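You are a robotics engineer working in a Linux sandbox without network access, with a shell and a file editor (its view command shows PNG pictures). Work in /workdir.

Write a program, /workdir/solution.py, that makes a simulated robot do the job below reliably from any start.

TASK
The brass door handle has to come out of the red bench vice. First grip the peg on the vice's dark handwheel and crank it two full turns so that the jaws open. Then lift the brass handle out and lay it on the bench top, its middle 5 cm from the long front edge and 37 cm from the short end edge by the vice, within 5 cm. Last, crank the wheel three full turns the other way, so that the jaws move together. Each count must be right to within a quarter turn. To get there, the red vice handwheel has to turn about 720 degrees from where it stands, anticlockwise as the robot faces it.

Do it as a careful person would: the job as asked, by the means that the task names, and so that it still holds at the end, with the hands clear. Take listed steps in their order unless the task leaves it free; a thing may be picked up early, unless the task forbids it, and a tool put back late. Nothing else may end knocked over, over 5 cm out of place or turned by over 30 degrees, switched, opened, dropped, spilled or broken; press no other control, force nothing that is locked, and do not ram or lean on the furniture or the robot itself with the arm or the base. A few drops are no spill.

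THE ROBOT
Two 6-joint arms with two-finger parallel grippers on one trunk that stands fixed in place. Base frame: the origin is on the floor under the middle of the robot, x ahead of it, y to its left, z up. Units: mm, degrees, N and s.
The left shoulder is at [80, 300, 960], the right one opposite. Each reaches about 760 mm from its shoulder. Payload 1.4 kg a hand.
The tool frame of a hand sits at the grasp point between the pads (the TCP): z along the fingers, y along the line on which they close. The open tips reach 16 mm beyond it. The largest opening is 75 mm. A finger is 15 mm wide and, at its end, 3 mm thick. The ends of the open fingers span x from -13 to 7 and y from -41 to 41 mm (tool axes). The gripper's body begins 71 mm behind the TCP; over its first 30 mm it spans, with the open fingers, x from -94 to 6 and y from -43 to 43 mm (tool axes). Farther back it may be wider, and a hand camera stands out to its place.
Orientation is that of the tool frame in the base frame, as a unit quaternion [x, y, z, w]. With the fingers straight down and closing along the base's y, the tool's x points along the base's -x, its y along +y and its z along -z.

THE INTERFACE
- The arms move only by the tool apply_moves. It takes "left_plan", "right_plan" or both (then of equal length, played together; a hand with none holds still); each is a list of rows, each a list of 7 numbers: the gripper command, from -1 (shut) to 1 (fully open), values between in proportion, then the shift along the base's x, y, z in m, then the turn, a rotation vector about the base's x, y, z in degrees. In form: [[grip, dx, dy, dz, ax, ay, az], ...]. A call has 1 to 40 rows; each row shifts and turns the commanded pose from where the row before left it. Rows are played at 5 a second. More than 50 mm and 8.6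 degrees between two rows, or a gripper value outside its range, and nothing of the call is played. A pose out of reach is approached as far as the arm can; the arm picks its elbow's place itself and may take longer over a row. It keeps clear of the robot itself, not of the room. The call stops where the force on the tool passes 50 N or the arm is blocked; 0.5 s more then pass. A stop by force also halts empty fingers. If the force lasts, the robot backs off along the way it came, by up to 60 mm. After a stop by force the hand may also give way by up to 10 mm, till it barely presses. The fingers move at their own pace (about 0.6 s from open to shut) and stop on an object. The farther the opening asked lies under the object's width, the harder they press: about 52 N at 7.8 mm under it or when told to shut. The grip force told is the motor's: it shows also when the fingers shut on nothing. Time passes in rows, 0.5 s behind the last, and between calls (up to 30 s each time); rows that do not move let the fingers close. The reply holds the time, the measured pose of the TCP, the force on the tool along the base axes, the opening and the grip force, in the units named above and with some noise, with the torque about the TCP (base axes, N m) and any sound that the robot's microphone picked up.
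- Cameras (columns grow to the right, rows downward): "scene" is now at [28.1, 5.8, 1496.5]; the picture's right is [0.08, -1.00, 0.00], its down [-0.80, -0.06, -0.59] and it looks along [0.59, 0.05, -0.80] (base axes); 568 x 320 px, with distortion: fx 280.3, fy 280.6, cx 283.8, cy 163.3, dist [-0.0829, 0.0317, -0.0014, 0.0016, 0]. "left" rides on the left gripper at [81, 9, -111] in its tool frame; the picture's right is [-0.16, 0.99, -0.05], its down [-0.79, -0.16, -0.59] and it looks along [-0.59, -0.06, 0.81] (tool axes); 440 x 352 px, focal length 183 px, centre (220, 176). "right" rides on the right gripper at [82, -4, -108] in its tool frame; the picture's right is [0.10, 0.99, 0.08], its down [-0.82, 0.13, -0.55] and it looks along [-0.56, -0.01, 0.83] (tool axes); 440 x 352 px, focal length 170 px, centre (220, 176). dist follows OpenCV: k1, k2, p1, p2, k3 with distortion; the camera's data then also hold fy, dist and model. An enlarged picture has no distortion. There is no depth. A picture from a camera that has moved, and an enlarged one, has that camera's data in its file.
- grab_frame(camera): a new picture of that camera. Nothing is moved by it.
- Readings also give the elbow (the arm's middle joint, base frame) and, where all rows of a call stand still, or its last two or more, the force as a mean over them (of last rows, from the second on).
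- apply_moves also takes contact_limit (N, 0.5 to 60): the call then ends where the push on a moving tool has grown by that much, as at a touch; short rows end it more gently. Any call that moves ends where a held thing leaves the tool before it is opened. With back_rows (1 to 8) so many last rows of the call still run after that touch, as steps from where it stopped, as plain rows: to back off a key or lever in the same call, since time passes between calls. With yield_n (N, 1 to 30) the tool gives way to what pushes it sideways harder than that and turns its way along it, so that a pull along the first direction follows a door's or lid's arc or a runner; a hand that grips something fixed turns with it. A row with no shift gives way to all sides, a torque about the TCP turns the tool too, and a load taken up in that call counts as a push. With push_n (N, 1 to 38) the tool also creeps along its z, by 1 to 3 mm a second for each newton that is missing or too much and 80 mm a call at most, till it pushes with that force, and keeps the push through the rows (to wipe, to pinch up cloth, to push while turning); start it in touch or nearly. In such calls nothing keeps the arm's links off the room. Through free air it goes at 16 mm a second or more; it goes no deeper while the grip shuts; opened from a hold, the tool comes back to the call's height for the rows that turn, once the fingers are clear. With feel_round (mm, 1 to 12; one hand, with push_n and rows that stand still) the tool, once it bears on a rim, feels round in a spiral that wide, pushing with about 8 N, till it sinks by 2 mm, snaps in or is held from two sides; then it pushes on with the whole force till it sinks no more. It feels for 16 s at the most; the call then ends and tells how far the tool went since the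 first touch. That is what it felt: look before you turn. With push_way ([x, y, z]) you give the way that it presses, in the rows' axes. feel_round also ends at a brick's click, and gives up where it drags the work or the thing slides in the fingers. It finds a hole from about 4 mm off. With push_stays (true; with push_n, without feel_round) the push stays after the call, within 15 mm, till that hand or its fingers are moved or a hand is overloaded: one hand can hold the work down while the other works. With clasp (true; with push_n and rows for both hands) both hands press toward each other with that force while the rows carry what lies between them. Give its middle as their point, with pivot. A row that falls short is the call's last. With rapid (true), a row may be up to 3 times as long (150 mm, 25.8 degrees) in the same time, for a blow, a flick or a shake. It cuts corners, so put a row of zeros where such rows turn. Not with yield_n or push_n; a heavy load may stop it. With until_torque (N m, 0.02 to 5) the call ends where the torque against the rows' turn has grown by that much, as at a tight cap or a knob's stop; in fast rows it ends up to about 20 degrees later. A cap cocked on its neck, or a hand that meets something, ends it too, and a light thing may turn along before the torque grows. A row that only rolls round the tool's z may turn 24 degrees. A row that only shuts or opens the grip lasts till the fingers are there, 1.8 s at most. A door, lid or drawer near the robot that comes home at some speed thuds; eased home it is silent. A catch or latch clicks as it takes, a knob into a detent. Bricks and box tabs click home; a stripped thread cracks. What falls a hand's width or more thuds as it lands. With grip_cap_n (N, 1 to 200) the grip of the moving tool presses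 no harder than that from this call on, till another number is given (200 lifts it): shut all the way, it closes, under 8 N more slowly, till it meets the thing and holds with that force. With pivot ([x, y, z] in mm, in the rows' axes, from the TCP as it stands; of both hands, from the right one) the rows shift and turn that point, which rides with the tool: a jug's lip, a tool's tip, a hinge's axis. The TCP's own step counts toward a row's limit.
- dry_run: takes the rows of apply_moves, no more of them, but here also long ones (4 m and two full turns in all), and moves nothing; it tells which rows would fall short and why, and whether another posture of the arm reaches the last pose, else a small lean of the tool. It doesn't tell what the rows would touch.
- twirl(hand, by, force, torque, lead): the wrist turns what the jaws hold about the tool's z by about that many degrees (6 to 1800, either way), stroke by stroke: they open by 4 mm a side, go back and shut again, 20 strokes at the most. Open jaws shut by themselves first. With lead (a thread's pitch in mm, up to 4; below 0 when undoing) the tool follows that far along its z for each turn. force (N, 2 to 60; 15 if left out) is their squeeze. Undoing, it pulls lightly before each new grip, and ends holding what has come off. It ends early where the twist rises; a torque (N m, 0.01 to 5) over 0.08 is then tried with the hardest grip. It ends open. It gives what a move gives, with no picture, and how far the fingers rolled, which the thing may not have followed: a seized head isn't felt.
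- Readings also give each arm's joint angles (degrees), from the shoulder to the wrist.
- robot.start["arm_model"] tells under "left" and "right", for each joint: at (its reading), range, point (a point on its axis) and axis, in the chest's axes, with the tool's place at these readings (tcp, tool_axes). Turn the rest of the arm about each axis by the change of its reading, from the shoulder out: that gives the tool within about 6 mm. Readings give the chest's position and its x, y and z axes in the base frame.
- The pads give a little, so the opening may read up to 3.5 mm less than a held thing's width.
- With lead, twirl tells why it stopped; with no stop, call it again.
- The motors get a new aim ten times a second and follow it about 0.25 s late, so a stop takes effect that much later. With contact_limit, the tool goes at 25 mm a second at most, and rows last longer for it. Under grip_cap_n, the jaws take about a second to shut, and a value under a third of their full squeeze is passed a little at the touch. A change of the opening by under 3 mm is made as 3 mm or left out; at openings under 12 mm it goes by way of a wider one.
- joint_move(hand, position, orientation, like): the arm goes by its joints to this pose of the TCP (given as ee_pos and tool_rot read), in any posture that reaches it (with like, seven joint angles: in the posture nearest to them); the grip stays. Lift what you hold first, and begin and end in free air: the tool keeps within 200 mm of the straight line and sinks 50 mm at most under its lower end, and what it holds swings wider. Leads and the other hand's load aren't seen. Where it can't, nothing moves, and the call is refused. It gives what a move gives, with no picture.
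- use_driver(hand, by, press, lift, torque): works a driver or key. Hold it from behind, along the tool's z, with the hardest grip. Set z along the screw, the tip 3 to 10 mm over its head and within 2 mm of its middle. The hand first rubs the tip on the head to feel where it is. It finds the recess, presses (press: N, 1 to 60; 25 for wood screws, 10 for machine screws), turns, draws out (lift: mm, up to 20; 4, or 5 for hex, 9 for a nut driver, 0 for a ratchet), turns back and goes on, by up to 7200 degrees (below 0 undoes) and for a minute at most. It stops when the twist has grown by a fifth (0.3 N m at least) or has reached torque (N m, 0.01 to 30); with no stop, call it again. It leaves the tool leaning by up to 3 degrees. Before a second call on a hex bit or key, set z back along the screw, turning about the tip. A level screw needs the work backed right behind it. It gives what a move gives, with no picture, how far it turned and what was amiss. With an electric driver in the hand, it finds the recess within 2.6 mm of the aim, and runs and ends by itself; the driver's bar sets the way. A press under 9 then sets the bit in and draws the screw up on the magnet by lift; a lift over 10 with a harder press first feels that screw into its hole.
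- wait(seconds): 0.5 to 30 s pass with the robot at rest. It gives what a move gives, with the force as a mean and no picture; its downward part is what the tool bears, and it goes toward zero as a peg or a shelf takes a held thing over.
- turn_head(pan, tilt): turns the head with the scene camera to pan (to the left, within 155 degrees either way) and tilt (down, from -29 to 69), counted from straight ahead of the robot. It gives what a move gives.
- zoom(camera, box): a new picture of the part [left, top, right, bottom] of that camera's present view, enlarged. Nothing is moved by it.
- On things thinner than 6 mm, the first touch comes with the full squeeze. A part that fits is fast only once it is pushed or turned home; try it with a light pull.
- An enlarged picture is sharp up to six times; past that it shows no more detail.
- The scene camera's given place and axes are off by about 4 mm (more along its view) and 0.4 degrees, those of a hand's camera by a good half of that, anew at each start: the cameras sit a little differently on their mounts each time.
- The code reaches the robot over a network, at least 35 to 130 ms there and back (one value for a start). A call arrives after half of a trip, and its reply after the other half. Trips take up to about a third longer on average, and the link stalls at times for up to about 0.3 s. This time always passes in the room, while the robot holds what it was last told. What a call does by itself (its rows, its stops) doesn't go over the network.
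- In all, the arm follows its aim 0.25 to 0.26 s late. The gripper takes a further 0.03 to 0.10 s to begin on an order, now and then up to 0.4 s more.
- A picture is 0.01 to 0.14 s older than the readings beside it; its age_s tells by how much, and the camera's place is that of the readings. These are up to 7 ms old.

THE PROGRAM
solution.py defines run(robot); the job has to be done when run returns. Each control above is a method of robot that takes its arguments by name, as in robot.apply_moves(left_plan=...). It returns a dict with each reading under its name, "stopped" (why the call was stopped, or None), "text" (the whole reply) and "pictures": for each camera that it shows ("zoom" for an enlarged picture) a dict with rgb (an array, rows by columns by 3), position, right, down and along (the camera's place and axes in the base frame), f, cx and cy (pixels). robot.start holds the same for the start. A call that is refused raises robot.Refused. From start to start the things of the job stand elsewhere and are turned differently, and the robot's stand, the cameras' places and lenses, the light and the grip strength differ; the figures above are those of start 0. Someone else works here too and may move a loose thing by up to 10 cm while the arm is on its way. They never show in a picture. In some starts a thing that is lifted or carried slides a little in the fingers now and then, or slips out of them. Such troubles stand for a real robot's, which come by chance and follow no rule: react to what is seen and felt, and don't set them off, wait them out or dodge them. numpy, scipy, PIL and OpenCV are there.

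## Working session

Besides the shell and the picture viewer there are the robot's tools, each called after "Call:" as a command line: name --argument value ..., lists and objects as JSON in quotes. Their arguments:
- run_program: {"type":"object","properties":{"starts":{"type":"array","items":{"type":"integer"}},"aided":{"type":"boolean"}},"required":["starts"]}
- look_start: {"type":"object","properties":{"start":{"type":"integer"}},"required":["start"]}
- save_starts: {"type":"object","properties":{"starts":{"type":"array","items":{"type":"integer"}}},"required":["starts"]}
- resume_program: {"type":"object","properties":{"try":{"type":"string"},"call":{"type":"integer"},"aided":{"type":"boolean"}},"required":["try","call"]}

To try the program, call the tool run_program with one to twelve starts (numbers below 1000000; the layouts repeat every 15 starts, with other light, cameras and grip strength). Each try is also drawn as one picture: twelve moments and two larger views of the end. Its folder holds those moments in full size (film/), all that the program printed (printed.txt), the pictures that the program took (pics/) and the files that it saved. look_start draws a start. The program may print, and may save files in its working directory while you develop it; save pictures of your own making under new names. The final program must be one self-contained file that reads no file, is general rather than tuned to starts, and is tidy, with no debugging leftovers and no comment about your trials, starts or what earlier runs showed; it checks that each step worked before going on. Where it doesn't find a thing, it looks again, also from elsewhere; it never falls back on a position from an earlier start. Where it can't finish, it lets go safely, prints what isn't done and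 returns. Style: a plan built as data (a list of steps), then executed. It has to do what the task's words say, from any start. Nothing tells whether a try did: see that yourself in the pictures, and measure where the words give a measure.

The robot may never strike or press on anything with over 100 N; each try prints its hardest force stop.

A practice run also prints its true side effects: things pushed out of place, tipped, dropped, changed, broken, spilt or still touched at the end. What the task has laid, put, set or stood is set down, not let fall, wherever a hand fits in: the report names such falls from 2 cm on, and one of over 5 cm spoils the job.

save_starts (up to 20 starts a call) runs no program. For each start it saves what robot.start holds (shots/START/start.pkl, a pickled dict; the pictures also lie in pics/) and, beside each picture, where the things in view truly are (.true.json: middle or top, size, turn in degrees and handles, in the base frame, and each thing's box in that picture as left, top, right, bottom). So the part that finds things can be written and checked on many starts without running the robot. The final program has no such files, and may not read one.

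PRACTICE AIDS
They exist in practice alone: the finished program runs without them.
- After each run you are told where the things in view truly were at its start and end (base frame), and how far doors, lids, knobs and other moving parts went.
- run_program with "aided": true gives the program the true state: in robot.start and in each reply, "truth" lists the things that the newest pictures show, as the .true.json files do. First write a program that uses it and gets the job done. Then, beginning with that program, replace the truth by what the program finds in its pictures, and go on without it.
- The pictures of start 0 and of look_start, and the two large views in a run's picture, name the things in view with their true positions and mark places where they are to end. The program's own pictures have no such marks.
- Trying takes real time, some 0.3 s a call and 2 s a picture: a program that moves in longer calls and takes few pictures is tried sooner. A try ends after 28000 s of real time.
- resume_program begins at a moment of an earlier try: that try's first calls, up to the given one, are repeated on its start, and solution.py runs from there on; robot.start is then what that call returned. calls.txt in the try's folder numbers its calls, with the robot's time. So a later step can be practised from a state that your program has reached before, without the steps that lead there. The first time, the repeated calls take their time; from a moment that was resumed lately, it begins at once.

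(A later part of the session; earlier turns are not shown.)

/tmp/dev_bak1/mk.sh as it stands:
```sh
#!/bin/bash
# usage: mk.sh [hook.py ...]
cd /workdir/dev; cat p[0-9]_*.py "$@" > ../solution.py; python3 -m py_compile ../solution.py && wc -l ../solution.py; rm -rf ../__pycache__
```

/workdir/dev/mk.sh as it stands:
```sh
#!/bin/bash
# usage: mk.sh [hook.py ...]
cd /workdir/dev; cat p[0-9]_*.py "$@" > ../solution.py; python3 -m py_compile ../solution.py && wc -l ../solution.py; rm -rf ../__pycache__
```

Call:
run_program --starts '[10,2,15,8,29]' --aided true

```text
start 10: the program ran to its end; ended at 335 s after 159 calls; force stops 0; side effects: none; picture: runs/024_start10/film.png
truly, at the start (base frame, mm): red vice handwheel middle [565.0, 71.0, 955.0], turned to 1740.0 degrees (shut 0.0, open 3600.0); brass door handle middle [676.0, 71.0, 962.0], turned 87.0 degrees; main bench top [1003.0, -895.0, 891.0], turned -93.0 degrees; red vice jaw middle [665.0, 71.0, 969.0], slid to 29.6 (shut 0.0, open 61.0); spanners drawer middle [751.0, -94.0, 753.0], slid to 0.0 (shut 0.0, open 347.0)
truly, at the end (base frame, mm): red vice handwheel middle [553.0, 72.0, 954.0], turned to 2454.6 degrees (shut 0.0, open 3600.0); brass door handle middle [649.0, -123.0, 905.0], turned 89.0 degrees; main bench top [1003.0, -895.0, 891.0], turned -93.0 degrees
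truly, parts that move: red vice handwheel turns from 0 (shut) to 3600 (open) degrees: 1740 at the start, 1740 to 2454.6 on the way, 2454.6 at the end; red vice jaw slides from 0 (shut) to 61 (open) mm: 29.6 at the start, 29.6 to 41.8 on the way, 41.8 at the end; spanners drawer slides from 0 (shut) to 347 (open) mm: 0 at the start, 0 to 0 on the way, 0 at the end; skate wheel bearing slides from 0 (shut) to 7 (open) mm: 0 at the start, 0 to 0 on the way, 0 at the end; second skate wheel bearing slides from 0 (shut) to 7 (open) mm: 0 at the start, 0 to 0 on the way, 0 at the end
! drop soft [159. -25.  13.]
<lift_handle> TROUBLE the handle slipped out of the fingers
Trying again: the handle slipped out of the fingers
! drop soft [194. -34. -10.]
<lay_handle> TROUBLE the handle slipped out of the fingers
Trying again: the handle slipped out of the fingers
! drop open [194. -35. -22.]
<lift_handle> TROUBLE the handle slipped out of the fingers
Trying again: the handle slipped out of the fingers

start 2: the program ran to its end; ended at 306 s after 160 calls; force stops 0; side effects: none; picture: runs/024_start2/film.png
truly, at the start (base frame, mm): red vice handwheel middle [648.0, 2.0, 943.0], turned to 1740.0 degrees (shut 0.0, open 3600.0); brass door handle middle [725.0, -72.0, 951.0], turned 44.0 degrees; main bench top [308.0, -980.0, 881.0], turned -136.0 degrees; screwdrivers drawer middle [297.0, -598.0, 746.0], slid to 0.0 (shut 0.0, open 340.0); skate wheel middle [615.0, -544.0, 893.0], turned 33.0 degrees; second skate wheel bearing middle [615.0, -544.0, 908.0], slid to 0.0 (shut 0.0, open 7.0); spanners drawer middle [669.0, -241.0, 746.0], slid to 0.0 (shut 0.0, open 340.0); skate wheel middle [697.0, -483.0, 893.0], turned 54.0 degrees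; skate wheel bearing middle [697.0, -483.0, 908.0], slid to 0.0 (shut 0.0, open 7.0)
truly, at the end (base frame, mm): 
truly, parts that move: red vice handwheel turns from 0 (shut) to 3600 (open) degrees: 1740 at the start, 1739.2 to 2460.6 on the way, 2460.6 at the end; screwdrivers drawer slides from 0 (shut) to 340 (open) mm: 0 at the start, 0 to 0 on the way, 0 at the end; second skate wheel bearing slides from 0 (shut) to 7 (open) mm: 0 at the start, 0 to 0 on the way, 0 at the end; spanners drawer slides from 0 (shut) to 340 (open) mm: 0 at the start, 0 to 0 on the way, 0 at the end; skate wheel bearing slides from 0 (shut) to 7 (open) mm: 0 at the start, 0 to 0 on the way, 0 at the end; red vice jaw slides from 0 (shut) to 60 (open) mm: 29 at the start, 29 to 41 on the way, 41 at the end
! drop soft [162. -24.  -1.]
<lift_handle> TROUBLE the handle slipped out of the fingers
Trying again: the handle slipped out of the fingers
! drop soft [199. -33.   2.]
<lay_handle> TROUBLE the handle slipped out of the fingers
Trying again: the handle slipped out of the fingers
! drop soft [208. -34.  -1.]
<lay_handle> TROUBLE the handle slipped out of the fingers
Trying again: the handle slipped out of the fingers

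start 15: the program ran to its end; ended at 364 s after 191 calls; force stops 0; side effects: none; picture: runs/024_start15/film.png
truly, at the start (base frame, mm): red vice handwheel middle [553.0, 79.0, 945.0], turned to 1740.0 degrees (shut 0.0, open 3600.0); brass door handle middle [660.0, 92.0, 952.0], turned 94.0 degrees; main bench top [1091.0, -810.0, 882.0], turned -86.0 degrees; red vice jaw middle [650.0, 91.0, 960.0], slid to 29.0 (shut 0.0, open 60.0)
truly, at the end (base frame, mm): 
truly, parts that move: red vice handwheel turns from 0 (shut) to 3600 (open) degrees: 1740 at the start, 1740 to 2458.1 on the way, 2458.1 at the end; red vice jaw slides from 0 (shut) to 60 (open) mm: 29 at the start, 29 to 41 on the way, 41 at the end; spanners drawer slides from 0 (shut) to 340 (open) mm: 0 at the start, 0 to 0 on the way, 0 at the end; skate wheel bearing slides from 0 (shut) to 7 (open) mm: 0 at the start, 0 to 0 on the way, 0 at the end; second skate wheel bearing slides from 0 (shut) to 7 (open) mm: 0 at the start, 0 to 0 on the way, 0 at the end; screwdrivers drawer slides from 0 (shut) to 340 (open) mm: 0 at the start, 0 to 0 on the way, 0 at the end
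! drop open [ 82. -16.  67.]
! drop soft [208. -31.  -4.]
<lay_handle> TROUBLE the handle slipped out of the fingers
Trying again: the handle slipped out of the fingers
<grip_handle> TROUBLE the fingers did not get a good hold of the handle
Trying again: the fingers did not get a good hold of the handle
! drop open [223. -24.  31.]
<lay_handle> TROUBLE the handle slipped out of the fingers
Trying again: the handle slipped out of the fingers

start 8: the program ran to its end; ended at 292 s after 169 calls; force stops 0; side effects: none; picture: runs/024_start8/film.png
truly, at the start (base frame, mm): red vice handwheel middle [645.0, -11.0, 966.0], turned to 1740.0 degrees (shut 0.0, open 3600.0); brass door handle middle [723.0, -89.0, 974.0], turned 42.0 degrees; main bench top [270.0, -1000.0, 903.0], turned -138.0 degrees; spanners drawer middle [659.0, -258.0, 765.0], slid to 0.0 (shut 0.0, open 346.0); screwdrivers drawer middle [270.0, -610.0, 765.0], slid to 0.0 (shut 0.0, open 346.0)
truly, at the end (base frame, mm): 
truly, parts that move: red vice handwheel turns from 0 (shut) to 3600 (open) degrees: 1740 at the start, 1738.4 to 2457.4 on the way, 2457.4 at the end; spanners drawer slides from 0 (shut) to 346 (open) mm: 0 at the start, 0 to 0 on the way, 0 at the end; screwdrivers drawer slides from 0 (shut) to 346 (open) mm: 0 at the start, 0 to 0 on the way, 0 at the end; second skate wheel bearing slides from 0 (shut) to 7 (open) mm: 0 at the start, 0 to 0 on the way, 0 at the end; skate wheel bearing slides from 0 (shut) to 7 (open) mm: 0 at the start, 0 to 0 on the way, 0 at the end; red vice jaw slides from 0 (shut) to 61 (open) mm: 29.5 at the start, 29.5 to 41.7 on the way, 41.7 at the end
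! drop open [125. -18.  62.]
<lift_handle> TROUBLE the handle slipped out of the fingers
Trying again: the handle slipped out of the fingers
! drop soft [160. -21.  -4.]
<lift_handle> TROUBLE the handle slipped out of the fingers
Trying again: the handle slipped out of the fingers
! drop soft [194. -35.  -7.]
<lay_handle> TROUBLE the handle slipped out of the fingers
Trying again: the handle slipped out of the fingers

start 29: the program ran to its end; ended at 309 s after 163 calls; force stops 0; side effects: none; picture: runs/024_start29/film.png
truly, at the start (base frame, mm): red vice handwheel middle [377.0, 510.0, 934.0], turned to 1740.0 degrees (shut 0.0, open 3600.0); brass door handle middle [484.0, 513.0, 941.0], turned 88.0 degrees; main bench top [828.0, -426.0, 871.0], turned -91.0 degrees; red vice jaw middle [474.0, 513.0, 948.0], slid to 29.0 (shut 0.0, open 60.0); oak batten middle [715.0, 380.0, 906.0], turned -60.0 degrees; screwdrivers drawer middle [550.0, -162.0, 736.0], slid to 0.0 (shut 0.0, open 340.0); spanners drawer middle [563.0, 353.0, 736.0], slid to 0.0 (shut 0.0, open 340.0); skate wheel bearing middle [754.0, 194.0, 898.0], slid to 0.0 (shut 0.0, open 7.0); skate wheel middle [754.0, 194.0, 883.0], turned 101.0 degrees; rechargeable cell middle [721.0, -438.0, 882.0], turned -91.0 degrees; cell tray middle [738.0, -404.0, 878.0], turned -91.0 degrees
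truly, at the end (base frame, mm): 
truly, parts that move: red vice handwheel turns from 0 (shut) to 3600 (open) degrees: 1740 at the start, 1739.6 to 2461.3 on the way, 2461.3 at the end; red vice jaw slides from 0 (shut) to 60 (open) mm: 29 at the start, 29 to 41 on the way, 41 at the end; screwdrivers drawer slides from 0 (shut) to 340 (open) mm: 0 at the start, 0 to 0 on the way, 0 at the end; spanners drawer slides from 0 (shut) to 340 (open) mm: 0 at the start, 0 to 0 on the way, 0 at the end; skate wheel bearing slides from 0 (shut) to 7 (open) mm: 0 at the start, 0 to 0 on the way, 0 at the end; tapes drawer slides from 0 (shut) to 340 (open) mm: 0 at the start, 0 to 0 on the way, 0 at the end; cell tester slide slides from 0 (shut) to 9 (open) mm: -0 at the start, -0 to -0 on the way, -0 at the end; screwdriver bit turns from 0 (shut) to 360 (open) degrees: -0 at the start, -0 to -0 on the way, -0 at the end
! drop open [160. -16.   3.]
<lift_handle> TROUBLE the handle slipped out of the fingers
Trying again: the handle slipped out of the fingers
! drop open [205. -33.  -6.]
<lay_handle> TROUBLE the handle slipped out of the fingers
Trying again: the handle slipped out of the fingers
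! drop soft [201. -25. -28.]
<lift_handle> TROUBLE the handle slipped out of the fingers
Trying again: the handle slipped out of the fingers
```

```bash
cd /workdir/dev && ./mk.sh && wc -l /workdir/solution.py && sed -n 1,420p /workdir/solution.py
```

```text
1411 ../solution.py
1411 /workdir/solution.py
"""Crank the bench vice open, lay its brass handle on the bench, crank it shut.

An outline model of the vice, the handle and the bench corner is fitted to the
pictures. The head camera tells where things are; each hand's camera tells how
far that hand is from its readings. The job itself is the list PLAN at the end.

Units are mm and degrees. A pose is a 4 x 4 matrix; a step is six numbers, a
shift and a rotation vector. The vice frame has its origin on the screw's axis
at the fixed jaw's face: x to the right, y away from the wheel, z up.
"""
import contextlib
import copy
import functools
import itertools
from dataclasses import dataclass, field, replace

import cv2
import numpy as np
from scipy.spatial import ConvexHull
from scipy.spatial.transform import Rotation


class Trouble(Exception):
    """A step did not work."""


class Mishap(Trouble):
    """Something went wrong that another attempt may put right."""


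# ------------------------------------------------------------------ geometry

X, Y, Z = np.eye(3)
norm = np.linalg.norm


def unit(vector):
    return np.asarray(vector, float) / norm(vector)


def ramp(value, zero, one):
    return np.clip((value - zero) / (one - zero), 0, 1)


def wrap(angle):
    return (angle + 180) % 360 - 180


def bearing(vector):
    return np.degrees(np.arctan2(vector[1], vector[0]))


def rotation(vector):
    return cv2.Rodrigues(np.radians(np.asarray(vector, float)))[0]


def pose(point=(0, 0, 0), axes=np.eye(3)):
    matrix = np.eye(4)
    matrix[:3, :3], matrix[:3, 3] = axes, point
    return matrix


def turned(vector):
    return pose(axes=rotation(vector))


def apply(matrix, points):
    return np.asarray(points, float) @ matrix[:3, :3].T + matrix[:3, 3]


def nudge(start, step):
    return pose(start[:3, 3] + step[:3], rotation(step[3:]) @ start[:3, :3])


def step_between(start, end):
    turn = Rotation.from_matrix(end[:3, :3] @ start[:3, :3].T)
    return np.r_[end[:3, 3] - start[:3, 3], turn.as_rotvec(degrees=True)]


def line(start, end, shift=25, turn=10):
    """Poses after start up to end, no farther apart than shift and turn."""
    step = step_between(start, end)
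    count = int(max(norm(step[:3]) / shift, norm(step[3:]) / turn)) + 1
    return [nudge(start, step * (i + 1) / count) for i in range(count)]


def raised(start, height):
    return pose(height * Z) @ start


def drawn_back(tool, distance):
    return tool @ pose(-distance * Z)


# -------------------------------------------------------------------- shapes
# The proportions of the things. Their common size is measured at each start.

PITCH = 6            # jaw travel per turn of the wheel
CRANK_RADIUS = 42
PEG_RADIUS = 10
PEG_END = -159       # y of the peg's free end when the jaws are shut
JAW_TOP = 66
SLIDE_TOP = 15       # of the steel bar that the handle lies across
BENCH_TOP = -60
HALF_LENGTH = 100    # of the handle
FOOT_AT = 80         # from the handle's middle to the middle of a foot
HALF_HEIGHT = 17     # of the handle on its feet
HALF_WIDTH = 14
BAR_AT = 11          # height of the bar's axis over the handle's middle


def box(x, y, z, radius=0):
    """Corner points of a box with rounded edges."""
    low, high = np.array([x, y, z], float).T
    bulge = np.array([unit(d) for d in itertools.product((0, 1), repeat=3) if any(d)])
    corner = (high - low) / 2 - radius + radius * (bulge if radius else bulge[:1])
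    return np.vstack([(low + high) / 2 + corner * signs
                      for signs in itertools.product((-1, 1), repeat=3)])


def cylinder(axis, span, radius, centre=(0, 0), sides=28):
    angles = np.linspace(0, 2 * np.pi, sides, endpoint=False)
    ring = centre + radius * np.c_[np.cos(angles), np.sin(angles)]
    return np.vstack([np.insert(ring, axis, end, axis=1) for end in span])


class Part:
    """A convex piece of one colour that moves with its group."""

    def __init__(self, group, colour, points):
        self.group, self.colour, self.points = group, colour, points
        self.faces = np.unique(ConvexHull(points).equations.round(5), axis=0)

    def distance(self, points):
        """Least distance of the points (group's frame) from the piece."""
        return (points @ self.faces[:, :3].T + self.faces[:, 3]).max(axis=1).min()

    def depths(self, eye, rays):
        """Where each ray (group's frame) enters the piece; inf for a miss."""
        slope = rays @ self.faces[:, :3].T + 1e-12
        depth = -(self.faces[:, :3] @ eye + self.faces[:, 3]) / slope
        enter = np.where(slope < 0, depth, 0).max(axis=1)
        leave = np.where(slope > 0, depth, np.inf).min(axis=1)
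        return np.where(enter < leave, enter, np.inf)


PARTS = [
    Part("body", "red", cylinder(2, (BENCH_TOP, -42.5), 70, (0, 35))),
    Part("body", "red", box((-34, 34), (7, 126), (-42.5, 23), 8)),
    Part("body", "steel", box((-25, 25), (58, 112), (23, 28))),
    Part("body", "red", box((-50, 50), (4.5, 46), (12.5, 64), 6)),
    Part("body", "dark", box((-50, 50), (0, 4.5), (40, 64.5), 1)),
    Part("slide", "dark", box((-50, 50), (-4.5, 0), (40, 64.5), 1)),
    Part("slide", "red", box((-50, 50), (-39, -4), (-20.5, JAW_TOP), 6)),
    Part("slide", "steel", box((-15, 15), (-5, 50), (-15, SLIDE_TOP))),
    Part("slide", "steel", cylinder(1, (-96, -38), 11, sides=12)),
    Part("slide", "dark", cylinder(1, (-104.5, -96), 54.7)),
    Part("peg", "dark", cylinder(1, (PEG_END, -104), PEG_RADIUS, (CRANK_RADIUS, 0), 16)),
    Part("handle", "brass", box((-HALF_LENGTH, HALF_LENGTH), (-12, 12), (5, HALF_HEIGHT), 4)),
    *(Part("handle", "brass",
           box((x - 10, x + 10), (-HALF_WIDTH, HALF_WIDTH), (-HALF_HEIGHT, 5), 2))
      for x in (-FOOT_AT, FOOT_AT)),
    Part("bench", "wood", box((0, 720), (0, 720), (BENCH_TOP - 40, BENCH_TOP))),
]
WHOLE_BENCH = Part("bench", "wood", box((0, 2400), (0, 900), (-1000, BENCH_TOP)))
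VICE = ("body", "slide", "peg")
FIXTURES = VICE + ("bench",)
EVERYTHING = FIXTURES + ("handle",)


def grid(x, y, z, spacing=12):
    """Points that fill a box."""
    lines = [np.linspace(low, high, int((high - low) / spacing) + 2) for low, high in (x, y, z)]
    return np.array(list(itertools.product(*lines)))


def finger_points(gap, side):
    """Points on one finger, in the tool frame."""
    lengths, backs, thicknesses = (-70, -52, -38, 16), (-94, -88, -60, -10), (25, 25, 19, 3)
    return np.array([(x, side * (gap / 2 + y), z) for z in np.linspace(-70, 16, 11)
                     for x in np.linspace(np.interp(z, lengths, backs), 6, 8)
                     for y in (0, np.interp(z, lengths, thicknesses))])


@functools.lru_cache(None)
def hand_points(gap):
    """Points on the fingers, the palm, the wrist and the camera on its stalk."""
    palm = grid((-94, 6), (-43, 43), (-90, -71), 20)
    wrist = cylinder(2, (-115, -140, -170, -205), 36, (-44, 0), 10)
    stalk = np.linspace((0, 0, -111), (70, 0, -111), 6)
    camera = grid((68, 95), (-18, 18), (-124, -97), 20)
    return np.vstack([finger_points(gap, -1), finger_points(gap, 1), palm, wrist, stalk, camera])


@dataclass(frozen=True, eq=False)
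class Scene:
    """What is believed of the vice, the handle and the bench."""

    origin: np.ndarray
    yaw: float
    scale: float = 1.0
    gap: float = 2 * HALF_WIDTH     # between the jaws
    peg: float = 0.0                # anticlockwise from three o'clock, counting whole turns
    front: float = 0.0              # y of the bench's front edge
    end: float = 0.0                # x of the bench's end edge
    handle: np.ndarray = field(default_factory=lambda: pose((0, -18, 10)))

    @property
    def frame(self):
        return pose(self.origin, rotation(self.yaw * Z))

    def to_base(self, local):
        return self.frame @ pose(self.scale * local[:3, 3], local[:3, :3])

    def to_vice(self, base):
        local = np.linalg.inv(self.frame) @ base
        return pose(local[:3, 3] / self.scale, local[:3, :3])

    def placements(self):
        """For each group, the map from its own frame to the base frame."""
        body = self.frame @ pose(axes=self.scale * np.eye(3))
        slide = body @ pose(-self.gap * Y)
        return {"body": body, "slide": slide, "peg": slide @ turned(-self.peg * Y),
                "handle": body @ self.handle, "bench": body @ pose((self.end, self.front, 0))}

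    def point(self, group, point=(0, 0, 0)):
        return apply(self.placements()[group], point)

    def cranked(self, angle):
        return replace(self, peg=self.peg + angle, gap=self.gap + PITCH * angle / 360)

    def changed(self, changes):
        values = {}
        for name, change in changes.items():
            if name == "handle":
                values[name] = nudge(self.handle, change)
            else:
                values[name] = getattr(self, name) + np.squeeze(change)
        return replace(self, **values)

    def depths(self, eye, rays, groups):
        """For each part and ray from the eye, where the ray enters the part."""
        depths, placed = np.full((len(PARTS), len(rays)), np.inf), self.placements()
        for index, part in enumerate(PARTS):
            if part.group in groups:
                back = np.linalg.inv(placed[part.group])
                depths[index] = part.depths(apply(back, eye), rays @ back[:3, :3].T)
        return depths

    def clearance(self, points, groups=EVERYTHING):
        local = {group: apply(np.linalg.inv(matrix), points)
                 for group, matrix in self.placements().items() if group in groups}
        return self.scale * min(part.distance(local[part.group])
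                                for part in PARTS + [WHOLE_BENCH] if part.group in groups)


# -------------------------------------------------------------------- seeing

HEAD_DOUBT = (2, 2, 2, 0.2, 0.2, 0.2)   # how far a camera may be from its given pose
HAND_DOUBT = (7, 7, 7, 4, 4, 4)
GOOD_FIT = 0.5                          # share of an outline that has to lie on edges
FAR = 1e5


class View:
    """A picture with its camera; error is a step about the pivot."""

    def __init__(self, picture, tool=None, gap=None):
        self.rgb = np.ascontiguousarray(picture["rgb"], np.uint8)
        self.size = np.array(self.rgb.shape[1::-1])
        self.focal = picture["f"]
        self.centre = np.array([picture["cx"], picture["cy"]]) - 0.5
        if picture.get("dist") is not None:
            matrix = np.c_[np.diag([self.focal, self.focal, 0])[:, :2], np.r_[self.centre, 1]]
            self.rgb = cv2.undistort(self.rgb, matrix, np.array(picture["dist"], float))
        axes = np.column_stack([picture[name] for name in ("right", "down", "along")])
        self.given = self.camera = pose(picture["position"], Rotation.from_matrix(axes).as_matrix())
        self.error = np.zeros(6)
        self.on_hand = tool is not None
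        self.pivot = (tool if self.on_hand else self.given)[:3, 3]
        self.doubt = HAND_DOUBT if self.on_hand else HEAD_DOUBT
        self.free = np.ones(self.rgb.shape[:2], np.float32)
        if self.on_hand:
            self._mask_hand(tool, gap)
        self._sort_colours()

    def _mask_hand(self, tool, gap):
        palm = box((-94, 6), (-60, 60), (-110, -60))
        for points in (finger_points(gap, -1), finger_points(gap, 1), palm):
            self.fill(self.free, apply(tool, points), 0)
        rim = int(0.04 * self.focal)
        self.free = cv2.erode(self.free, np.ones((rim, rim), np.uint8))

    def _sort_colours(self):
        self.smooth = cv2.GaussianBlur(self.rgb.astype(np.float32), (0, 0), 0.8)
        red, green, blue = self.smooth.transpose(2, 0, 1)
        light = red + green + blue + 30
        redness, yellowness = (red + blue - 2 * green) / light, (green - blue) / light
        not_red = ramp(redness, 0.15, 0.08)
        wood = ramp((red - blue) / light, 0.06, 0.14) * not_red
        logs = np.log(self.smooth + 8)
        tones = np.dstack([logs @ (1, -1, 0), logs @ (-0.5, 1, -0.5), logs @ (0, 1, -1), np.log(light)])
        tones -= np.median(np.vstack([tones[wood > 0.5], np.zeros(4)]), axis=0)     # against the wood's
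        warm, olive, yellow, bright = np.float32(tones).transpose(2, 0, 1)
        self.colours = {
            "red": ramp(redness, 0.1, 0.2) * ramp((red - blue) / light, 0.05, 0.12),
            "dark": ramp(light, 330, 240) * ramp(np.hypot(redness, yellowness), 0.12, 0.06),
            "brass": ramp(olive, 0.04, 0.09) * ramp((red - blue) / light, 0.03, 0.07),
            "tarnish": ramp(warm, -0.03, -0.08) * ramp(yellow, -0.22, -0.12) * ramp(bright, 0.05, -0.1),
            "wood": wood,
        }

    def corrected(self, error):
        view = copy.copy(self)
        view.error = error
        view.camera = nudge(pose(self.pivot), error) @ pose(-self.pivot) @ self.given
        return view

    @property
    def eye(self):
        return self.camera[:3, 3]

    def depth(self, points):
        return (points - self.eye) @ self.camera[:3, 2]

    def project(self, points):
        local = (points - self.eye) @ self.camera[:3, :3]
        return self.centre + self.focal * local[..., :2] / np.maximum(local[..., 2:], 1)

    def rays(self, pixels):
        flat = (np.asarray(pixels) - self.centre) / self.focal
        return flat @ self.camera[:3, :2].T + self.camera[:3, 2]

    def fill(self, image, points, value):
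        hull = cv2.convexHull(self.project(points).round().astype(np.int32))
        cv2.fillConvexPoly(image, hull, value)


def pick(image, pixels):
    """The image's values at an array of rows of pixels; zero outside it."""
    return cv2.remap(image, pixels.astype(np.float32), None, cv2.INTER_LINEAR)


class Outline:
    """Points along the outlines that the parts of some groups show in a view."""

    def __init__(self, view, scene, groups, hiding=EVERYTHING):
        self.view = view
        placed = scene.placements()
        rows = np.vstack([np.empty((0, 8))] + [
            self._trace(index, placed[part.group])
            for index, part in enumerate(PARTS) if part.group in groups and part.colour in view.colours])
        rows = rows[np.all((rows[:, 4:6] > 5) & (rows[:, 4:6] < view.size - 6), axis=1)]
        rows = rows[view.free[rows[:, 5].astype(int), rows[:, 4].astype(int)] > 0]
        if hiding and len(rows):
            rows = rows[self._shown(rows, scene, hiding)]
        parts = [PARTS[int(index)] for index in rows[:, 0]]
        self.group = np.array([part.group for part in parts], str)
        self.colour = np.array([part.colour for part in parts], str)
        self.points, self.pixels, self.normals = rows[:, 1:4], rows[:, 4:6], rows[:, 6:8]

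    def _trace(self, index, placement):
        """Rows of part number, point, pixel and outward normal, 4 pixels apart."""
        points = PARTS[index].points
        corners = apply(placement, points)
        depth, pixels = self.view.depth(corners), self.view.project(corners)
        if depth.min() < 20:
            return np.empty((0, 8))
        first = cv2.convexHull(pixels.astype(np.float32), returnPoints=False)[:, 0]
        second = np.roll(first, -1)
        ends = np.r_[0, np.cumsum(norm(pixels[second] - pixels[first], axis=1))]
        along = np.arange(0, ends[-1], 4)
        edge = np.searchsorted(ends, along, "right") - 1
        a, b, length = first[edge], second[edge], np.diff(ends)[edge, None]
        share = (along - ends[edge])[:, None] / length
        near, far = share / depth[b, None], (1 - share) / depth[a, None]
        way = (pixels[b] - pixels[a]) / length
        return np.c_[np.full(len(a), index), (near * points[b] + far * points[a]) / (near + far),
                     pixels[a] + share * length * way, way[:, 1], -way[:, 0]]

    def _shown(self, rows, scene, hiding):
        """Which points are neither hidden nor set against their own colour."""
        own, count = rows[:, 0].astype(int), len(rows)
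        rays = self.view.rays(np.vstack([rows[:, 4:6] + side * rows[:, 6:8] for side in (-1.5, 1.5)]))
        depths = np.vstack([scene.depths(self.view.eye, rays, hiding), np.full(2 * count, FAR)])
        inner, outer = depths[:, :count], depths[:, count:]
        colours = np.array(["peg" if part.group == "peg" else part.colour for part in PARTS] + [""])
        return ((inner.argmin(axis=0) == own) & (outer.min(axis=0) > inner.min(axis=0) - 6)
                & (colours[outer.argmin(axis=0)] != colours[own]))

    def match(self, reach):
        """Seek each point's edge within reach pixels; return how good the edges are."""
        self.targets, self.weights = self.pixels, np.zeros(len(self.pixels))
        if not len(self.pixels):
            return self.weights
        offsets = np.arange(-reach - 3, reach + 4)
        across = self.pixels[:, None] + offsets[:, None] * self.normals[:, None]
        sideways = self.normals[:, None, ::-1] * (-1.5, 1.5)

        def profile(image):
            return sum(pick(image, across + side * sideways) for side in (-1, 0, 1)) / 3

        rgb, own = profile(self.view.smooth), np.zeros(across.shape[:2])
        for colour in set(self.colour):
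            own[self.colour == colour] = profile(self.view.colours[colour])[self.colour == colour]
        slope = norm(rgb[:, 4:-2] - rgb[:, 2:-4], axis=2)
        inside = np.maximum(own[:, :-6], own[:, 1:-5])
        outside = np.minimum(own[:, 6:], own[:, 5:-1]) * (self.group != "peg")[:, None]
        fits = (0.1 + inside) * (1.15 - outside)
        fits[self.colour == "brass"] = 0.5 + 0.5 * fits[self.colour == "brass"]   # it has bright glints
        score = slope / (slope + 0.1 * norm(rgb[:, 3:-3], axis=2) + 2) * fits
        score *= np.exp(-0.5 * (offsets[3:-3] / reach) ** 2)
        free = pick(self.view.free, across)
        score *= free[:, :-6] * free[:, 6:]
        peaks = (slope[:, 1:-1] >= slope[:, :-2]) & (slope[:, 1:-1] >= slope[:, 2:])
        score = score[:, 1:-1] * peaks
        best = score.argmax(axis=1) + 1
        before, at, after = (slope[np.arange(len(best)), best + i] for i in (-1, 0, 1))
        between = np.clip((after - before) / np.maximum(2 * (2 * at - before - after), 1e-6), -0.5, 0.5)
        self.targets = self.pixels + (best - reach + between)[:, None] * self.normals
```

```bash
sed -n 420,860p /workdir/solution.py
```

```text
        self.targets = self.pixels + (best - reach + between)[:, None] * self.normals
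        self.weights = score.max(axis=1)
        return self.weights

    def misses(self, view, placed):
        """Pixels from each point to its edge."""
        points = np.empty_like(self.points)
        for group, matrix in placed.items():
            points[self.group == group] = apply(matrix, self.points[self.group == group])
        return ((view.project(points) - self.targets) * self.normals).sum(axis=1)


def agreement(view, scene, groups):
    """The share of these groups' outline that lies on edges of the right colour."""
    outline = Outline(view, scene, groups)
    weights = outline.match(3)
    near = norm(outline.targets - outline.pixels, axis=1) < 1.6
    return np.sum(near & (weights > 0.15)) / max(len(weights), 20)


def best_guess(view, scenes, group):
    """The scene in which the group's outline meets the best edges."""
    def merit(scene):
        weights = Outline(view, scene, (group,), hiding=()).match(3)
        return weights.sum() / max(len(weights), 20)
    return max(scenes, key=merit)


def refine(scene, views, doubts, groups=EVERYTHING, reaches=(10, 7, 5, 4, 3)):
    """Fit the fields named in doubts, and each camera's error, to the edges."""
    spreads = [np.atleast_1d(doubt) for doubt in (*doubts.values(), *(v.doubt for v in views))]
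    cuts, spread = np.cumsum([len(s) for s in spreads])[:-1], np.concatenate(spreads)
    values = np.zeros(len(spread))
    values[-6 * len(views):] = np.concatenate([view.error / view.doubt for view in views])

    def unpack(values):
        pieces = np.split(values * spread, cuts)
        return (scene.changed(dict(zip(doubts, pieces))),
                [view.corrected(error) for view, error in zip(views, pieces[len(doubts):])])

    def misses(values, outlines):
        guess, cameras = unpack(values)
        placed = guess.placements()
        return np.concatenate([o.misses(view, placed) for o, view in zip(outlines, cameras)])

    for reach in reaches:
        guess, cameras = unpack(values)
        outlines = [Outline(view, guess, set(groups) - {"bench"} if view.on_hand else groups, groups)
                    for view in cameras]
        trust = 0.3 * np.concatenate([outline.match(reach) for outline in outlines])
        miss, identity = misses(values, outlines), np.eye(len(values))
        slopes = np.column_stack([misses(values + 1e-3 * row, outlines) - miss for row in identity]) * 1e3
        change = np.zeros(len(values))
        for width in reach * np.array([1, 0.7, 0.5, 0.35, 0.25, 0.25]):
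            weighted = slopes.T * trust / (1 + ((miss + slopes @ change) / width) ** 2)
            change = -np.linalg.solve(weighted @ slopes + identity, weighted @ miss + values)
        values = values + change
    return unpack(values)


def colour_match(view, scene, groups, reach):
    """Slide a drawing of the groups over the picture: best merit and its pixel shift."""
    placed = scene.placements()
    pieces = [(apply(placed[part.group], part.points), part.colour)
              for part in PARTS if part.group in groups]
    pieces.sort(key=lambda piece: -norm(piece[0].mean(axis=0) - view.eye))
    merit, energy = 0, 1e-6
    for colour in {own for _, own in pieces} & set(view.colours):
        drawing = np.zeros_like(view.free)
        for points, own in pieces:
            view.fill(drawing, points, float(own == colour))
        drawing, seen = cv2.pyrDown(drawing), cv2.pyrDown(view.colours[colour] * view.free)
        drawing -= cv2.GaussianBlur(drawing, (0, 0), 6)
        merit = merit + cv2.matchTemplate(np.pad(seen, reach // 2), drawing, cv2.TM_CCORR)
        energy += np.sum(drawing ** 2)
    _, best, _, place = cv2.minMaxLoc(merit)
    return best / np.sqrt(energy), 2 * (np.array(place) - reach // 2)


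def red_spots(view, height):
    """Red patches that could be a vice within reach, taken to be at that height."""
    mask = cv2.morphologyEx(np.uint8(view.colours["red"] > 0.6), cv2.MORPH_CLOSE, np.ones((9, 9)))
    _, _, stats, centres = cv2.connectedComponentsWithStats(mask)
    spots = []
    for area, ray in zip(stats[1:, cv2.CC_STAT_AREA], view.rays(centres[1:])):
        depth = (height - view.eye[2]) / min(ray[2], -1e-3)
        spot, width = view.eye + depth * ray, np.sqrt(area) * depth / view.focal
        if norm(spot[:2]) < 1100 and 50 < width < 260:
            spots.append((abs(np.log(width / 130)), spot))
    return [spot for _, spot in sorted(spots, key=lambda pair: pair[0])]


def recognise_vice(view, spot):
    """Fit the vice to a close view of a red spot, its size not yet known."""
    facing = bearing(spot) - 90
    groups, guesses = ("body", "slide"), []
    for yaw, farther in itertools.product(np.arange(-84, 85, 8) + facing, (0.92, 1, 1.08)):
        scene = Scene(view.eye + farther * (spot - view.eye), yaw)
        merit, shift = colour_match(view, scene, groups, 70)
        origin = view.eye + view.depth(scene.origin) * view.rays(view.project(scene.origin) + shift)
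        guesses.append((merit, replace(scene, origin=origin)))
    guesses.sort(key=lambda pair: -pair[0])
    doubts = {"origin": (40, 40, 40), "yaw": 8, "gap": 5}
    fits = [refine(scene, [view], doubts, groups, (12, 10, 7, 5, 4))[0] for _, scene in guesses[:3]]
    return max(fits, key=lambda scene: agreement(view, scene, groups))


def seek_peg(view, scene):
    return best_guess(view, [replace(scene, peg=scene.peg + a) for a in range(-180, 180, 3)], "peg")


def seek_bench_corner(view, scene):
    scene = replace(scene, end=-300)
    scene = best_guess(view, [replace(scene, front=y) for y in range(-150, -20, 2)], "bench")
    return best_guess(view, [replace(scene, end=x) for x in range(-300, -70, 2)], "bench")


def align_hand_view(view, scene, groups, middle):
    """Turn and shift a hand's camera till the groups round that point lie where they are seen."""
    pivot, guesses = pose(view.pivot), []

    def placed(camera):
        return view.corrected(step_between(pivot, camera @ np.linalg.inv(view.given) @ pivot))

    sight = middle - view.eye
    for farther, roll in itertools.product(np.linspace(-0.16, 0.16, 9), (-7, -3.5, 0, 3.5, 7)):
        moved = placed(nudge(view.camera, np.r_[-farther * sight, roll * unit(sight)]))
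        merit, shift = colour_match(moved, scene, groups, 80)
        seen = unit(moved.rays(moved.project(middle) + shift))
        swing = np.r_[0, 0, 0, np.degrees(np.cross(seen, unit(sight)))]
        guesses.append((merit, placed(nudge(moved.camera, swing))))
    guesses.sort(key=lambda pair: -pair[0])
    fits = [refine(scene, [guess], {}, groups, (20, 14, 10, 7, 5, 4))[1][0] for _, guess in guesses[:4]]
    return max(fits, key=lambda fit: agreement(fit, scene, groups))


class HandleSearch:
    """Rates the ways in which the handle could lie on the vice and the bench.

    A place is x, y and yaw of the handle in the vice frame. Its height and
    pitch follow from what it would rest on; roll tells which face is up.
    """

    CELL = 4                # mm to a cell of the height map, pixels to one of the depth map
    CORNER = (-300, -200)   # where the height map begins
    STATIONS = np.linspace(-HALF_LENGTH, HALF_LENGTH, 21)
    NEARBY = [((4, 16, 1), 2)]                                  # spans of the place, and spacing
    ALL_ROUND = [((270, 170, 90), 9), ((12, 12, 10), 2)]

    def __init__(self, view, scene):
        self.view, self.scene = view, scene
        cells = self.CELL * np.mgrid[:150, :240][::-1].reshape(2, -1).T + self.CORNER
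        above = scene.point("body", FAR * Z)
        rays = (scene.point("body", np.insert(cells, 2, 0, axis=1)) - above) / FAR
        heights = FAR - scene.depths(above, rays, FIXTURES).min(axis=0)
        self.heights = np.float32(heights.clip(-1000)).reshape(150, 240)
        pixels = np.mgrid[:view.size[1]:self.CELL, :view.size[0]:self.CELL][::-1]
        depths = scene.depths(view.eye, view.rays(pixels.reshape(2, -1).T), VICE).min(axis=0)
        self.depths = np.float32(depths.clip(0, 2000)).reshape(pixels.shape[1:])
        self.pixels_per_mm = view.focal / view.depth(scene.point("handle"))
        blur = functools.partial(cv2.GaussianBlur, ksize=(0, 0), sigmaX=5 * self.pixels_per_mm)
        self.brass = blur(view.colours["brass"])
        self.tarnish = ramp(blur(view.colours["tarnish"]), 0, 0.4) * ramp(self.brass, 0.1, 0.3)

    def rest(self, places, roll):
        """The handle's middle and axes at each place."""
        at_foot = abs(abs(self.STATIONS) - FOOT_AT) <= 10
        under = {0: np.where(at_foot, HALF_HEIGHT, -5), 180: HALF_HEIGHT}.get(roll, HALF_WIDTH)
        yaw, pitches, lifts = np.radians(places[:, 2]), np.radians(np.arange(-45, 46, 3)), []
        span = self.STATIONS[:, None] * np.c_[np.cos(yaw), np.sin(yaw)][:, None]
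        middles, span = np.float32(places[:, None, :2] - self.CORNER), np.float32(span)
        for cos, sin in np.float32(np.c_[np.cos(pitches), np.sin(pitches)]):
            ground = pick(self.heights, (middles + cos * span) / self.CELL)
            lifts.append((ground + np.float32(cos * under - sin * self.STATIONS)).max(axis=1))
        angles = np.c_[yaw, -pitches[np.argmin(lifts, axis=0)], np.full(len(yaw), np.radians(roll))]
        return np.c_[places[:, :2], np.min(lifts, axis=0)], Rotation.from_euler("ZYX", angles).as_matrix()

    def merits(self, places, roll):
        """Brass where the handle would show, none beside it, and tarnish if its top shows."""
        middles, axes = self.rest(places, roll)

        def seen(image, xs, y, z):
            local = np.array(list(itertools.product(xs, y, z)))
            points = self.scene.point("body", middles[:, None] + local @ axes.swapaxes(1, 2))
            pixels = self.view.project(points)
            shown = pick(self.depths, pixels / self.CELL) > self.view.depth(points)
            return (shown * (pick(image, pixels) - 0.35)).sum(axis=1), pixels

        bar, pixels = seen(self.brass, 0.95 * self.STATIONS, [0], [BAR_AT])
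        feet, _ = seen(self.brass, (-FOOT_AT, FOOT_AT), (-9, 0, 9), [-11])
        beyond, _ = seen(self.brass, HALF_LENGTH * np.r_[-1.25, -1.1, 1.1, 1.25], (-3, 3), [BAR_AT])
        tarnish, _ = seen(self.tarnish, 0.9 * self.STATIONS[::2], [0], [HALF_HEIGHT])
        eye = self.scene.to_vice(self.view.camera)[:3, 3]
        top_shows = np.clip(((eye - middles) * axes[:, :, 2]).sum(axis=1) / 200, -1, 1)
        way = pixels[:, -1:] - pixels[:, :1]
        aside = 23 * self.pixels_per_mm * way[..., ::-1] * (-1, 1) / norm(way, axis=2, keepdims=True)
        beside = sum(pick(self.brass, (pixels + side * aside).clip(0, self.view.size - 1)) for side in (-1, 1))
        return bar + feet + 0.5 * top_shows * tarnish - 0.7 * beyond - 0.7 * beside.sum(axis=1)

    def best(self, stages):
        """For each face up, the best pose round the last one, with its merit."""
        found = []
        for roll in (0, 90, 180, 270):
            place = np.r_[self.scene.handle[:2, 3], bearing(self.scene.handle[:, 0])]
            for spans, spacing in stages:
                places = place + grid(*((-span, span) for span in spans), spacing)
                places[:, 2] = wrap(2 * places[:, 2]) / 2       # its two ends are alike
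                places = places[(places[:, 0] > self.scene.end) & (places[:, 1] > self.scene.front - 30)]
                merits = np.concatenate([self.merits(some, roll) for some in np.array_split(places, 4)])
                place = places[merits.argmax()]
            (middle,), (axes,) = self.rest(place[None], roll)
            found.append((merits.max(), pose(middle, axes)))
        return found


def seek_handle(view, scene):
    """The scene with the handle where the view shows it, near its last place or not; else None."""
    _, (view,) = refine(scene, [view], {}, FIXTURES)
    search, fits = HandleSearch(view, scene), [(0, None)]
    for stages, favour in ((search.NEARBY, 0.15), (search.ALL_ROUND, 0)):
        for merit, handle in search.best(stages):
            fit, (seen,) = refine(replace(scene, handle=handle), [view],
                                  {"handle": (6, 6, 0.7, 3, 2, 3)}, reaches=(6, 5, 4, 3))
            merit = agreement(seen, fit, ("handle",)) + merit / 10
            if merit > 2 * GOOD_FIT:
                fits.append((merit + favour, fit))
    return max(fits, key=lambda pair: pair[0])[1]


# ---------------------------------------------------------------------- arms

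WIDE_OPEN = 75
JOINTS = [0, 1, 3, 4, 5, 6]     # the readings that are real joints
STRAIGHT_ELBOW = 15


class Arm:
    """One arm. Its poses are true ones: the readings plus the error last seen."""

    def __init__(self, robot, side):
        self.robot, self.side, self.reply = robot, side, robot.start
        self.outward = 1 if side == "left" else -1
        model = robot.start["arm_model"][side]
        chest = pose(robot.start["chest position"], np.transpose(robot.start["chest axes"]))
        self.zero = np.array(model["at"])[JOINTS]
        self.lowest, self.highest = np.array(model["range"])[JOINTS].T
        self.pivots = apply(chest, model["point"])[JOINTS]
        self.axes = [chest[:3, :3] @ unit(model["axis"][i]) for i in JOINTS]
        self.model_tool = chest @ pose(model["tcp"], np.transpose(model["tool_axes"]))
        self.length = norm(np.diff(self.pivots[1:4], axis=0), axis=1).sum()     # shoulder to wrist
        self.lowest[2] = STRAIGHT_ELBOW
        self.aim = self.reading         # the commanded pose
        self.error = np.zeros(6)        # from the reading to the true pose
        self.trim = np.zeros(6)         # added to commands against sag and friction
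        self.opening = self.gap

    @property
    def reading(self):
        axes = Rotation.from_quat(self.reply[f"{self.side}_tool_rot"]).as_matrix()
        return pose(self.reply[f"{self.side}_ee_pos"], axes)

    @property
    def tool(self):
        return nudge(self.reading, self.error)

    @property
    def gap(self):
        return self.reply[f"{self.side}_finger_gap"]

    @property
    def angles(self):
        return np.array(self.reply[f"{self.side}_joint angles"])[JOINTS]

    def forward(self, angles):
        """The tool's pose and the joints' points and axes at these angles."""
        moved, points, axes = np.eye(4), [], []
        for point, axis, change in zip(self.pivots, self.axes, angles - self.zero):
            points.append(apply(moved, point))
            axes.append(moved[:3, :3] @ axis)
            turn = rotation(change * axis)
            moved = moved @ pose(point - turn @ point, turn)
        return moved @ self.model_tool, np.array(points), np.array(axes)

    def solve(self, tool, angles=None):
        """Joint angles for a pose, and the least room to a limit or to full stretch (-1: none)."""
        wanted = nudge(tool, -self.error)
        if angles is None:
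            wrist = apply(wanted, -180 * Z) - self.pivots[0]
            angles = np.array([bearing(wrist) * self.axes[0][2], 20, 100, 0, 90, 0])
        for _ in range(25):
            reached, points, axes = self.forward(angles)
            miss = step_between(reached, wanted) * (1, 1, 1, 3, 3, 3)
            if norm(miss) < 1:
                stretch = self.length - norm(points[3] - points[1])
                return angles, min(*(angles - self.lowest), *(self.highest - angles), stretch)
            slopes = np.c_[np.radians(np.cross(axes, reached[:3, 3] - points)), 3 * axes]
            change = np.linalg.solve(slopes @ slopes.T + 0.02 * np.eye(6), slopes @ miss)
            angles = np.clip(angles + change * min(1, 30 / abs(change).max()), self.lowest, self.highest)
        return angles, -1

    def room(self, tools, angles=None):
        """The least room along these poses."""
        least = np.inf
        for tool in tools:
            angles, room = self.solve(tool, angles)
            least = min(least, room)
            if least < 0:
                break
        return least

    def within_reach(self, tools):
        return [tool for tool in tools if self.room([tool]) > 7]

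    def rest_pose(self, swing):
        """High up and swung outward, out of the head camera's way."""
        return pose(self.pivots[0]) @ turned(self.outward * swing * Z) @ pose((330, 0, 130)) @ turned(150 * Y)

    def play(self, steps, **options):
        """Play steps as rows; False if the robot stopped early."""
        grip = 2 * min(self.opening, WIDE_OPEN) / WIDE_OPEN - 1
        for first in range(0, len(steps), 40):
            batch = steps[first:first + 40]
            rows = [np.r_[grip, step[:3] / 1000, step[3:]].tolist() for step in batch]
            lag = step_between(self.reading, self.aim)
            self.reply = self.robot.apply_moves(**{f"{self.side}_plan": rows}, **options)
            for step in batch:
                self.aim = nudge(self.aim, step)
            if self.reply["stopped"] or "out of reach" in self.reply["text"]:
                self.aim = self.reading if self.reply["stopped"] else nudge(self.reading, lag)
                return False
        return True

    def move(self, tools, speed=120, **options):
        """Go through the poses at about that many mm a second."""
        steps, last = [], self.aim
        for tool in tools:
            for command in line(last, nudge(nudge(tool, -self.error), self.trim), speed / 5, 8.5):
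                steps.append(step_between(last, command))
                last = command
        return self.play(steps, **options)

    def settle(self, tool, within=2.0, tries=5):
        """Trim the command till the soft arm rests at the pose; return the miss."""
        for _ in range(tries):
            miss = step_between(self.tool, tool)
            if norm(miss[:3]) < within and norm(miss[3:]) < within or norm(self.trim[:3]) > 70:
                break
            self.trim = self.trim + 0.8 * miss
            if not self.move([tool], 60):
                break
        return norm(step_between(self.tool, tool)[:3])

    def relax(self):
        self.trim = np.zeros(6)

    def lower(self):
        """Go down till something bears the load, so that the soft arm stops following."""
        for _ in range(25):
            if self.reading[2, 3] - self.aim[2, 3] > 8 or not self.play([np.r_[-5 * Z, 0, 0, 0]] * 2):
                break

    def set_fingers(self, opening, rows=3):
        self.opening = opening
        self.play([np.zeros(6)] * rows)

    def route(self, scene, goal):
        """Poses that lead to the goal within reach and clear of the bench and the vice."""
        start, hand = self.tool, hand_points(WIDE_OPEN)
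        ends = [min(scene.clearance(apply(tool, hand)) - 8, 30) for tool in (start, goal)]
        halfway = nudge(start, step_between(start, goal) / 2)
        detours = [[]] + [[raised(halfway, up)] for up in (60, 120)]
        detours += [[raised(start, first), raised(goal, last)]
                    for first, last in itertools.product((0, 60, 120), repeat=2)]
        detours += [[raised(start, first), self.rest_pose(swing), raised(goal, last)]
                    for swing, first, last in itertools.product((0, 35), (0, 100), (0, 60))]
        for detour in detours:
            stops = [start, *detour, goal]
            tools = [tool for a, b in zip(stops, stops[1:]) for tool in line(a, b)]
            needed = [min(30, *(room + 0.15 * norm(tool[:3, 3] - end[:3, 3])
                                for room, end in zip(ends, (start, goal)))) for tool in tools]
            if (all(scene.clearance(apply(tool, hand)) > room for tool, room in zip(tools, needed))
                    and self.room(tools, self.angles) > 1):
                return stops[1:]
        raise Mishap(f"the {self.side} arm has no clear way")

    def travel(self, scene, goal):
        """Take the open, empty hand to the goal."""
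        self.relax()
        self.opening = WIDE_OPEN
        for _ in range(3):
            self.move(self.route(scene, goal))
            if norm(step_between(self.tool, goal)[:3]) < 20:
                return
            self.aim = self.reading
        raise Mishap(f"the {self.side} arm was stopped on its way")


# ------------------------------------------------------------------- looking

ATTEMPTS = 6        # at each step
WHEEL_DOUBTS = {"gap": 4, "peg": 6}
FIRST_DOUBTS = {"origin": (40, 40, 40), "yaw": 3, "front": 5, "end": 5,
                "handle": (10, 5, 0.5, 2, 2, 3), **WHEEL_DOUBTS}


class Job:
    """The robot and what it knows so far."""

    def __init__(self, robot):
        self.robot = robot
        self.arms = [Arm(robot, side) for side in ("left", "right")]
        self.wide = View(robot.start["pictures"]["scene"])
        self.scene = None
        self.wheel_goal = None      # the peg's angle that the turns so far should give
        self.carry = None           # how the handle is held
        self.laid = False           # whether the handle was set down, and not let fall
        self.tried = []             # the hand's poses in the grips of the handle so far

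    def turn_head(self, pan, tilt):
        self.robot.turn_head(pan=float(np.clip(pan, -150, 150)), tilt=float(np.clip(tilt, -25, 68)))
        self.wide = View(self.robot.grab_frame(camera="scene")["pictures"]["scene"])

    def face(self, point, aside=0):
        way = unit(point - self.wide.eye)
        if aside or way @ self.wide.camera[:3, 2] < 0.99:
            self.turn_head(bearing(way) + aside, -np.degrees(np.arcsin(way[2])))

    def zoom(self, camera, size, pixel, times):
        half = size / times / 2
        middle = np.clip(pixel, half, size - half)
        frame = [int(value) for value in np.r_[middle - half, middle + half]]
        return self.robot.zoom(camera=camera, box=frame)["pictures"]["zoom"]

    def head_view(self, point, height=300, aside=0):
        """An enlarged picture round the point that spans about that many mm."""
        self.face(point, aside)
        wide = self.wide
        times = np.clip(wide.size[1] * wide.depth(point) / wide.focal / height, 1.1, 6)
        return View(self.zoom("scene", wide.size, wide.project(point), times))

    def hand_view(self, arm, point, times=1.5):
```

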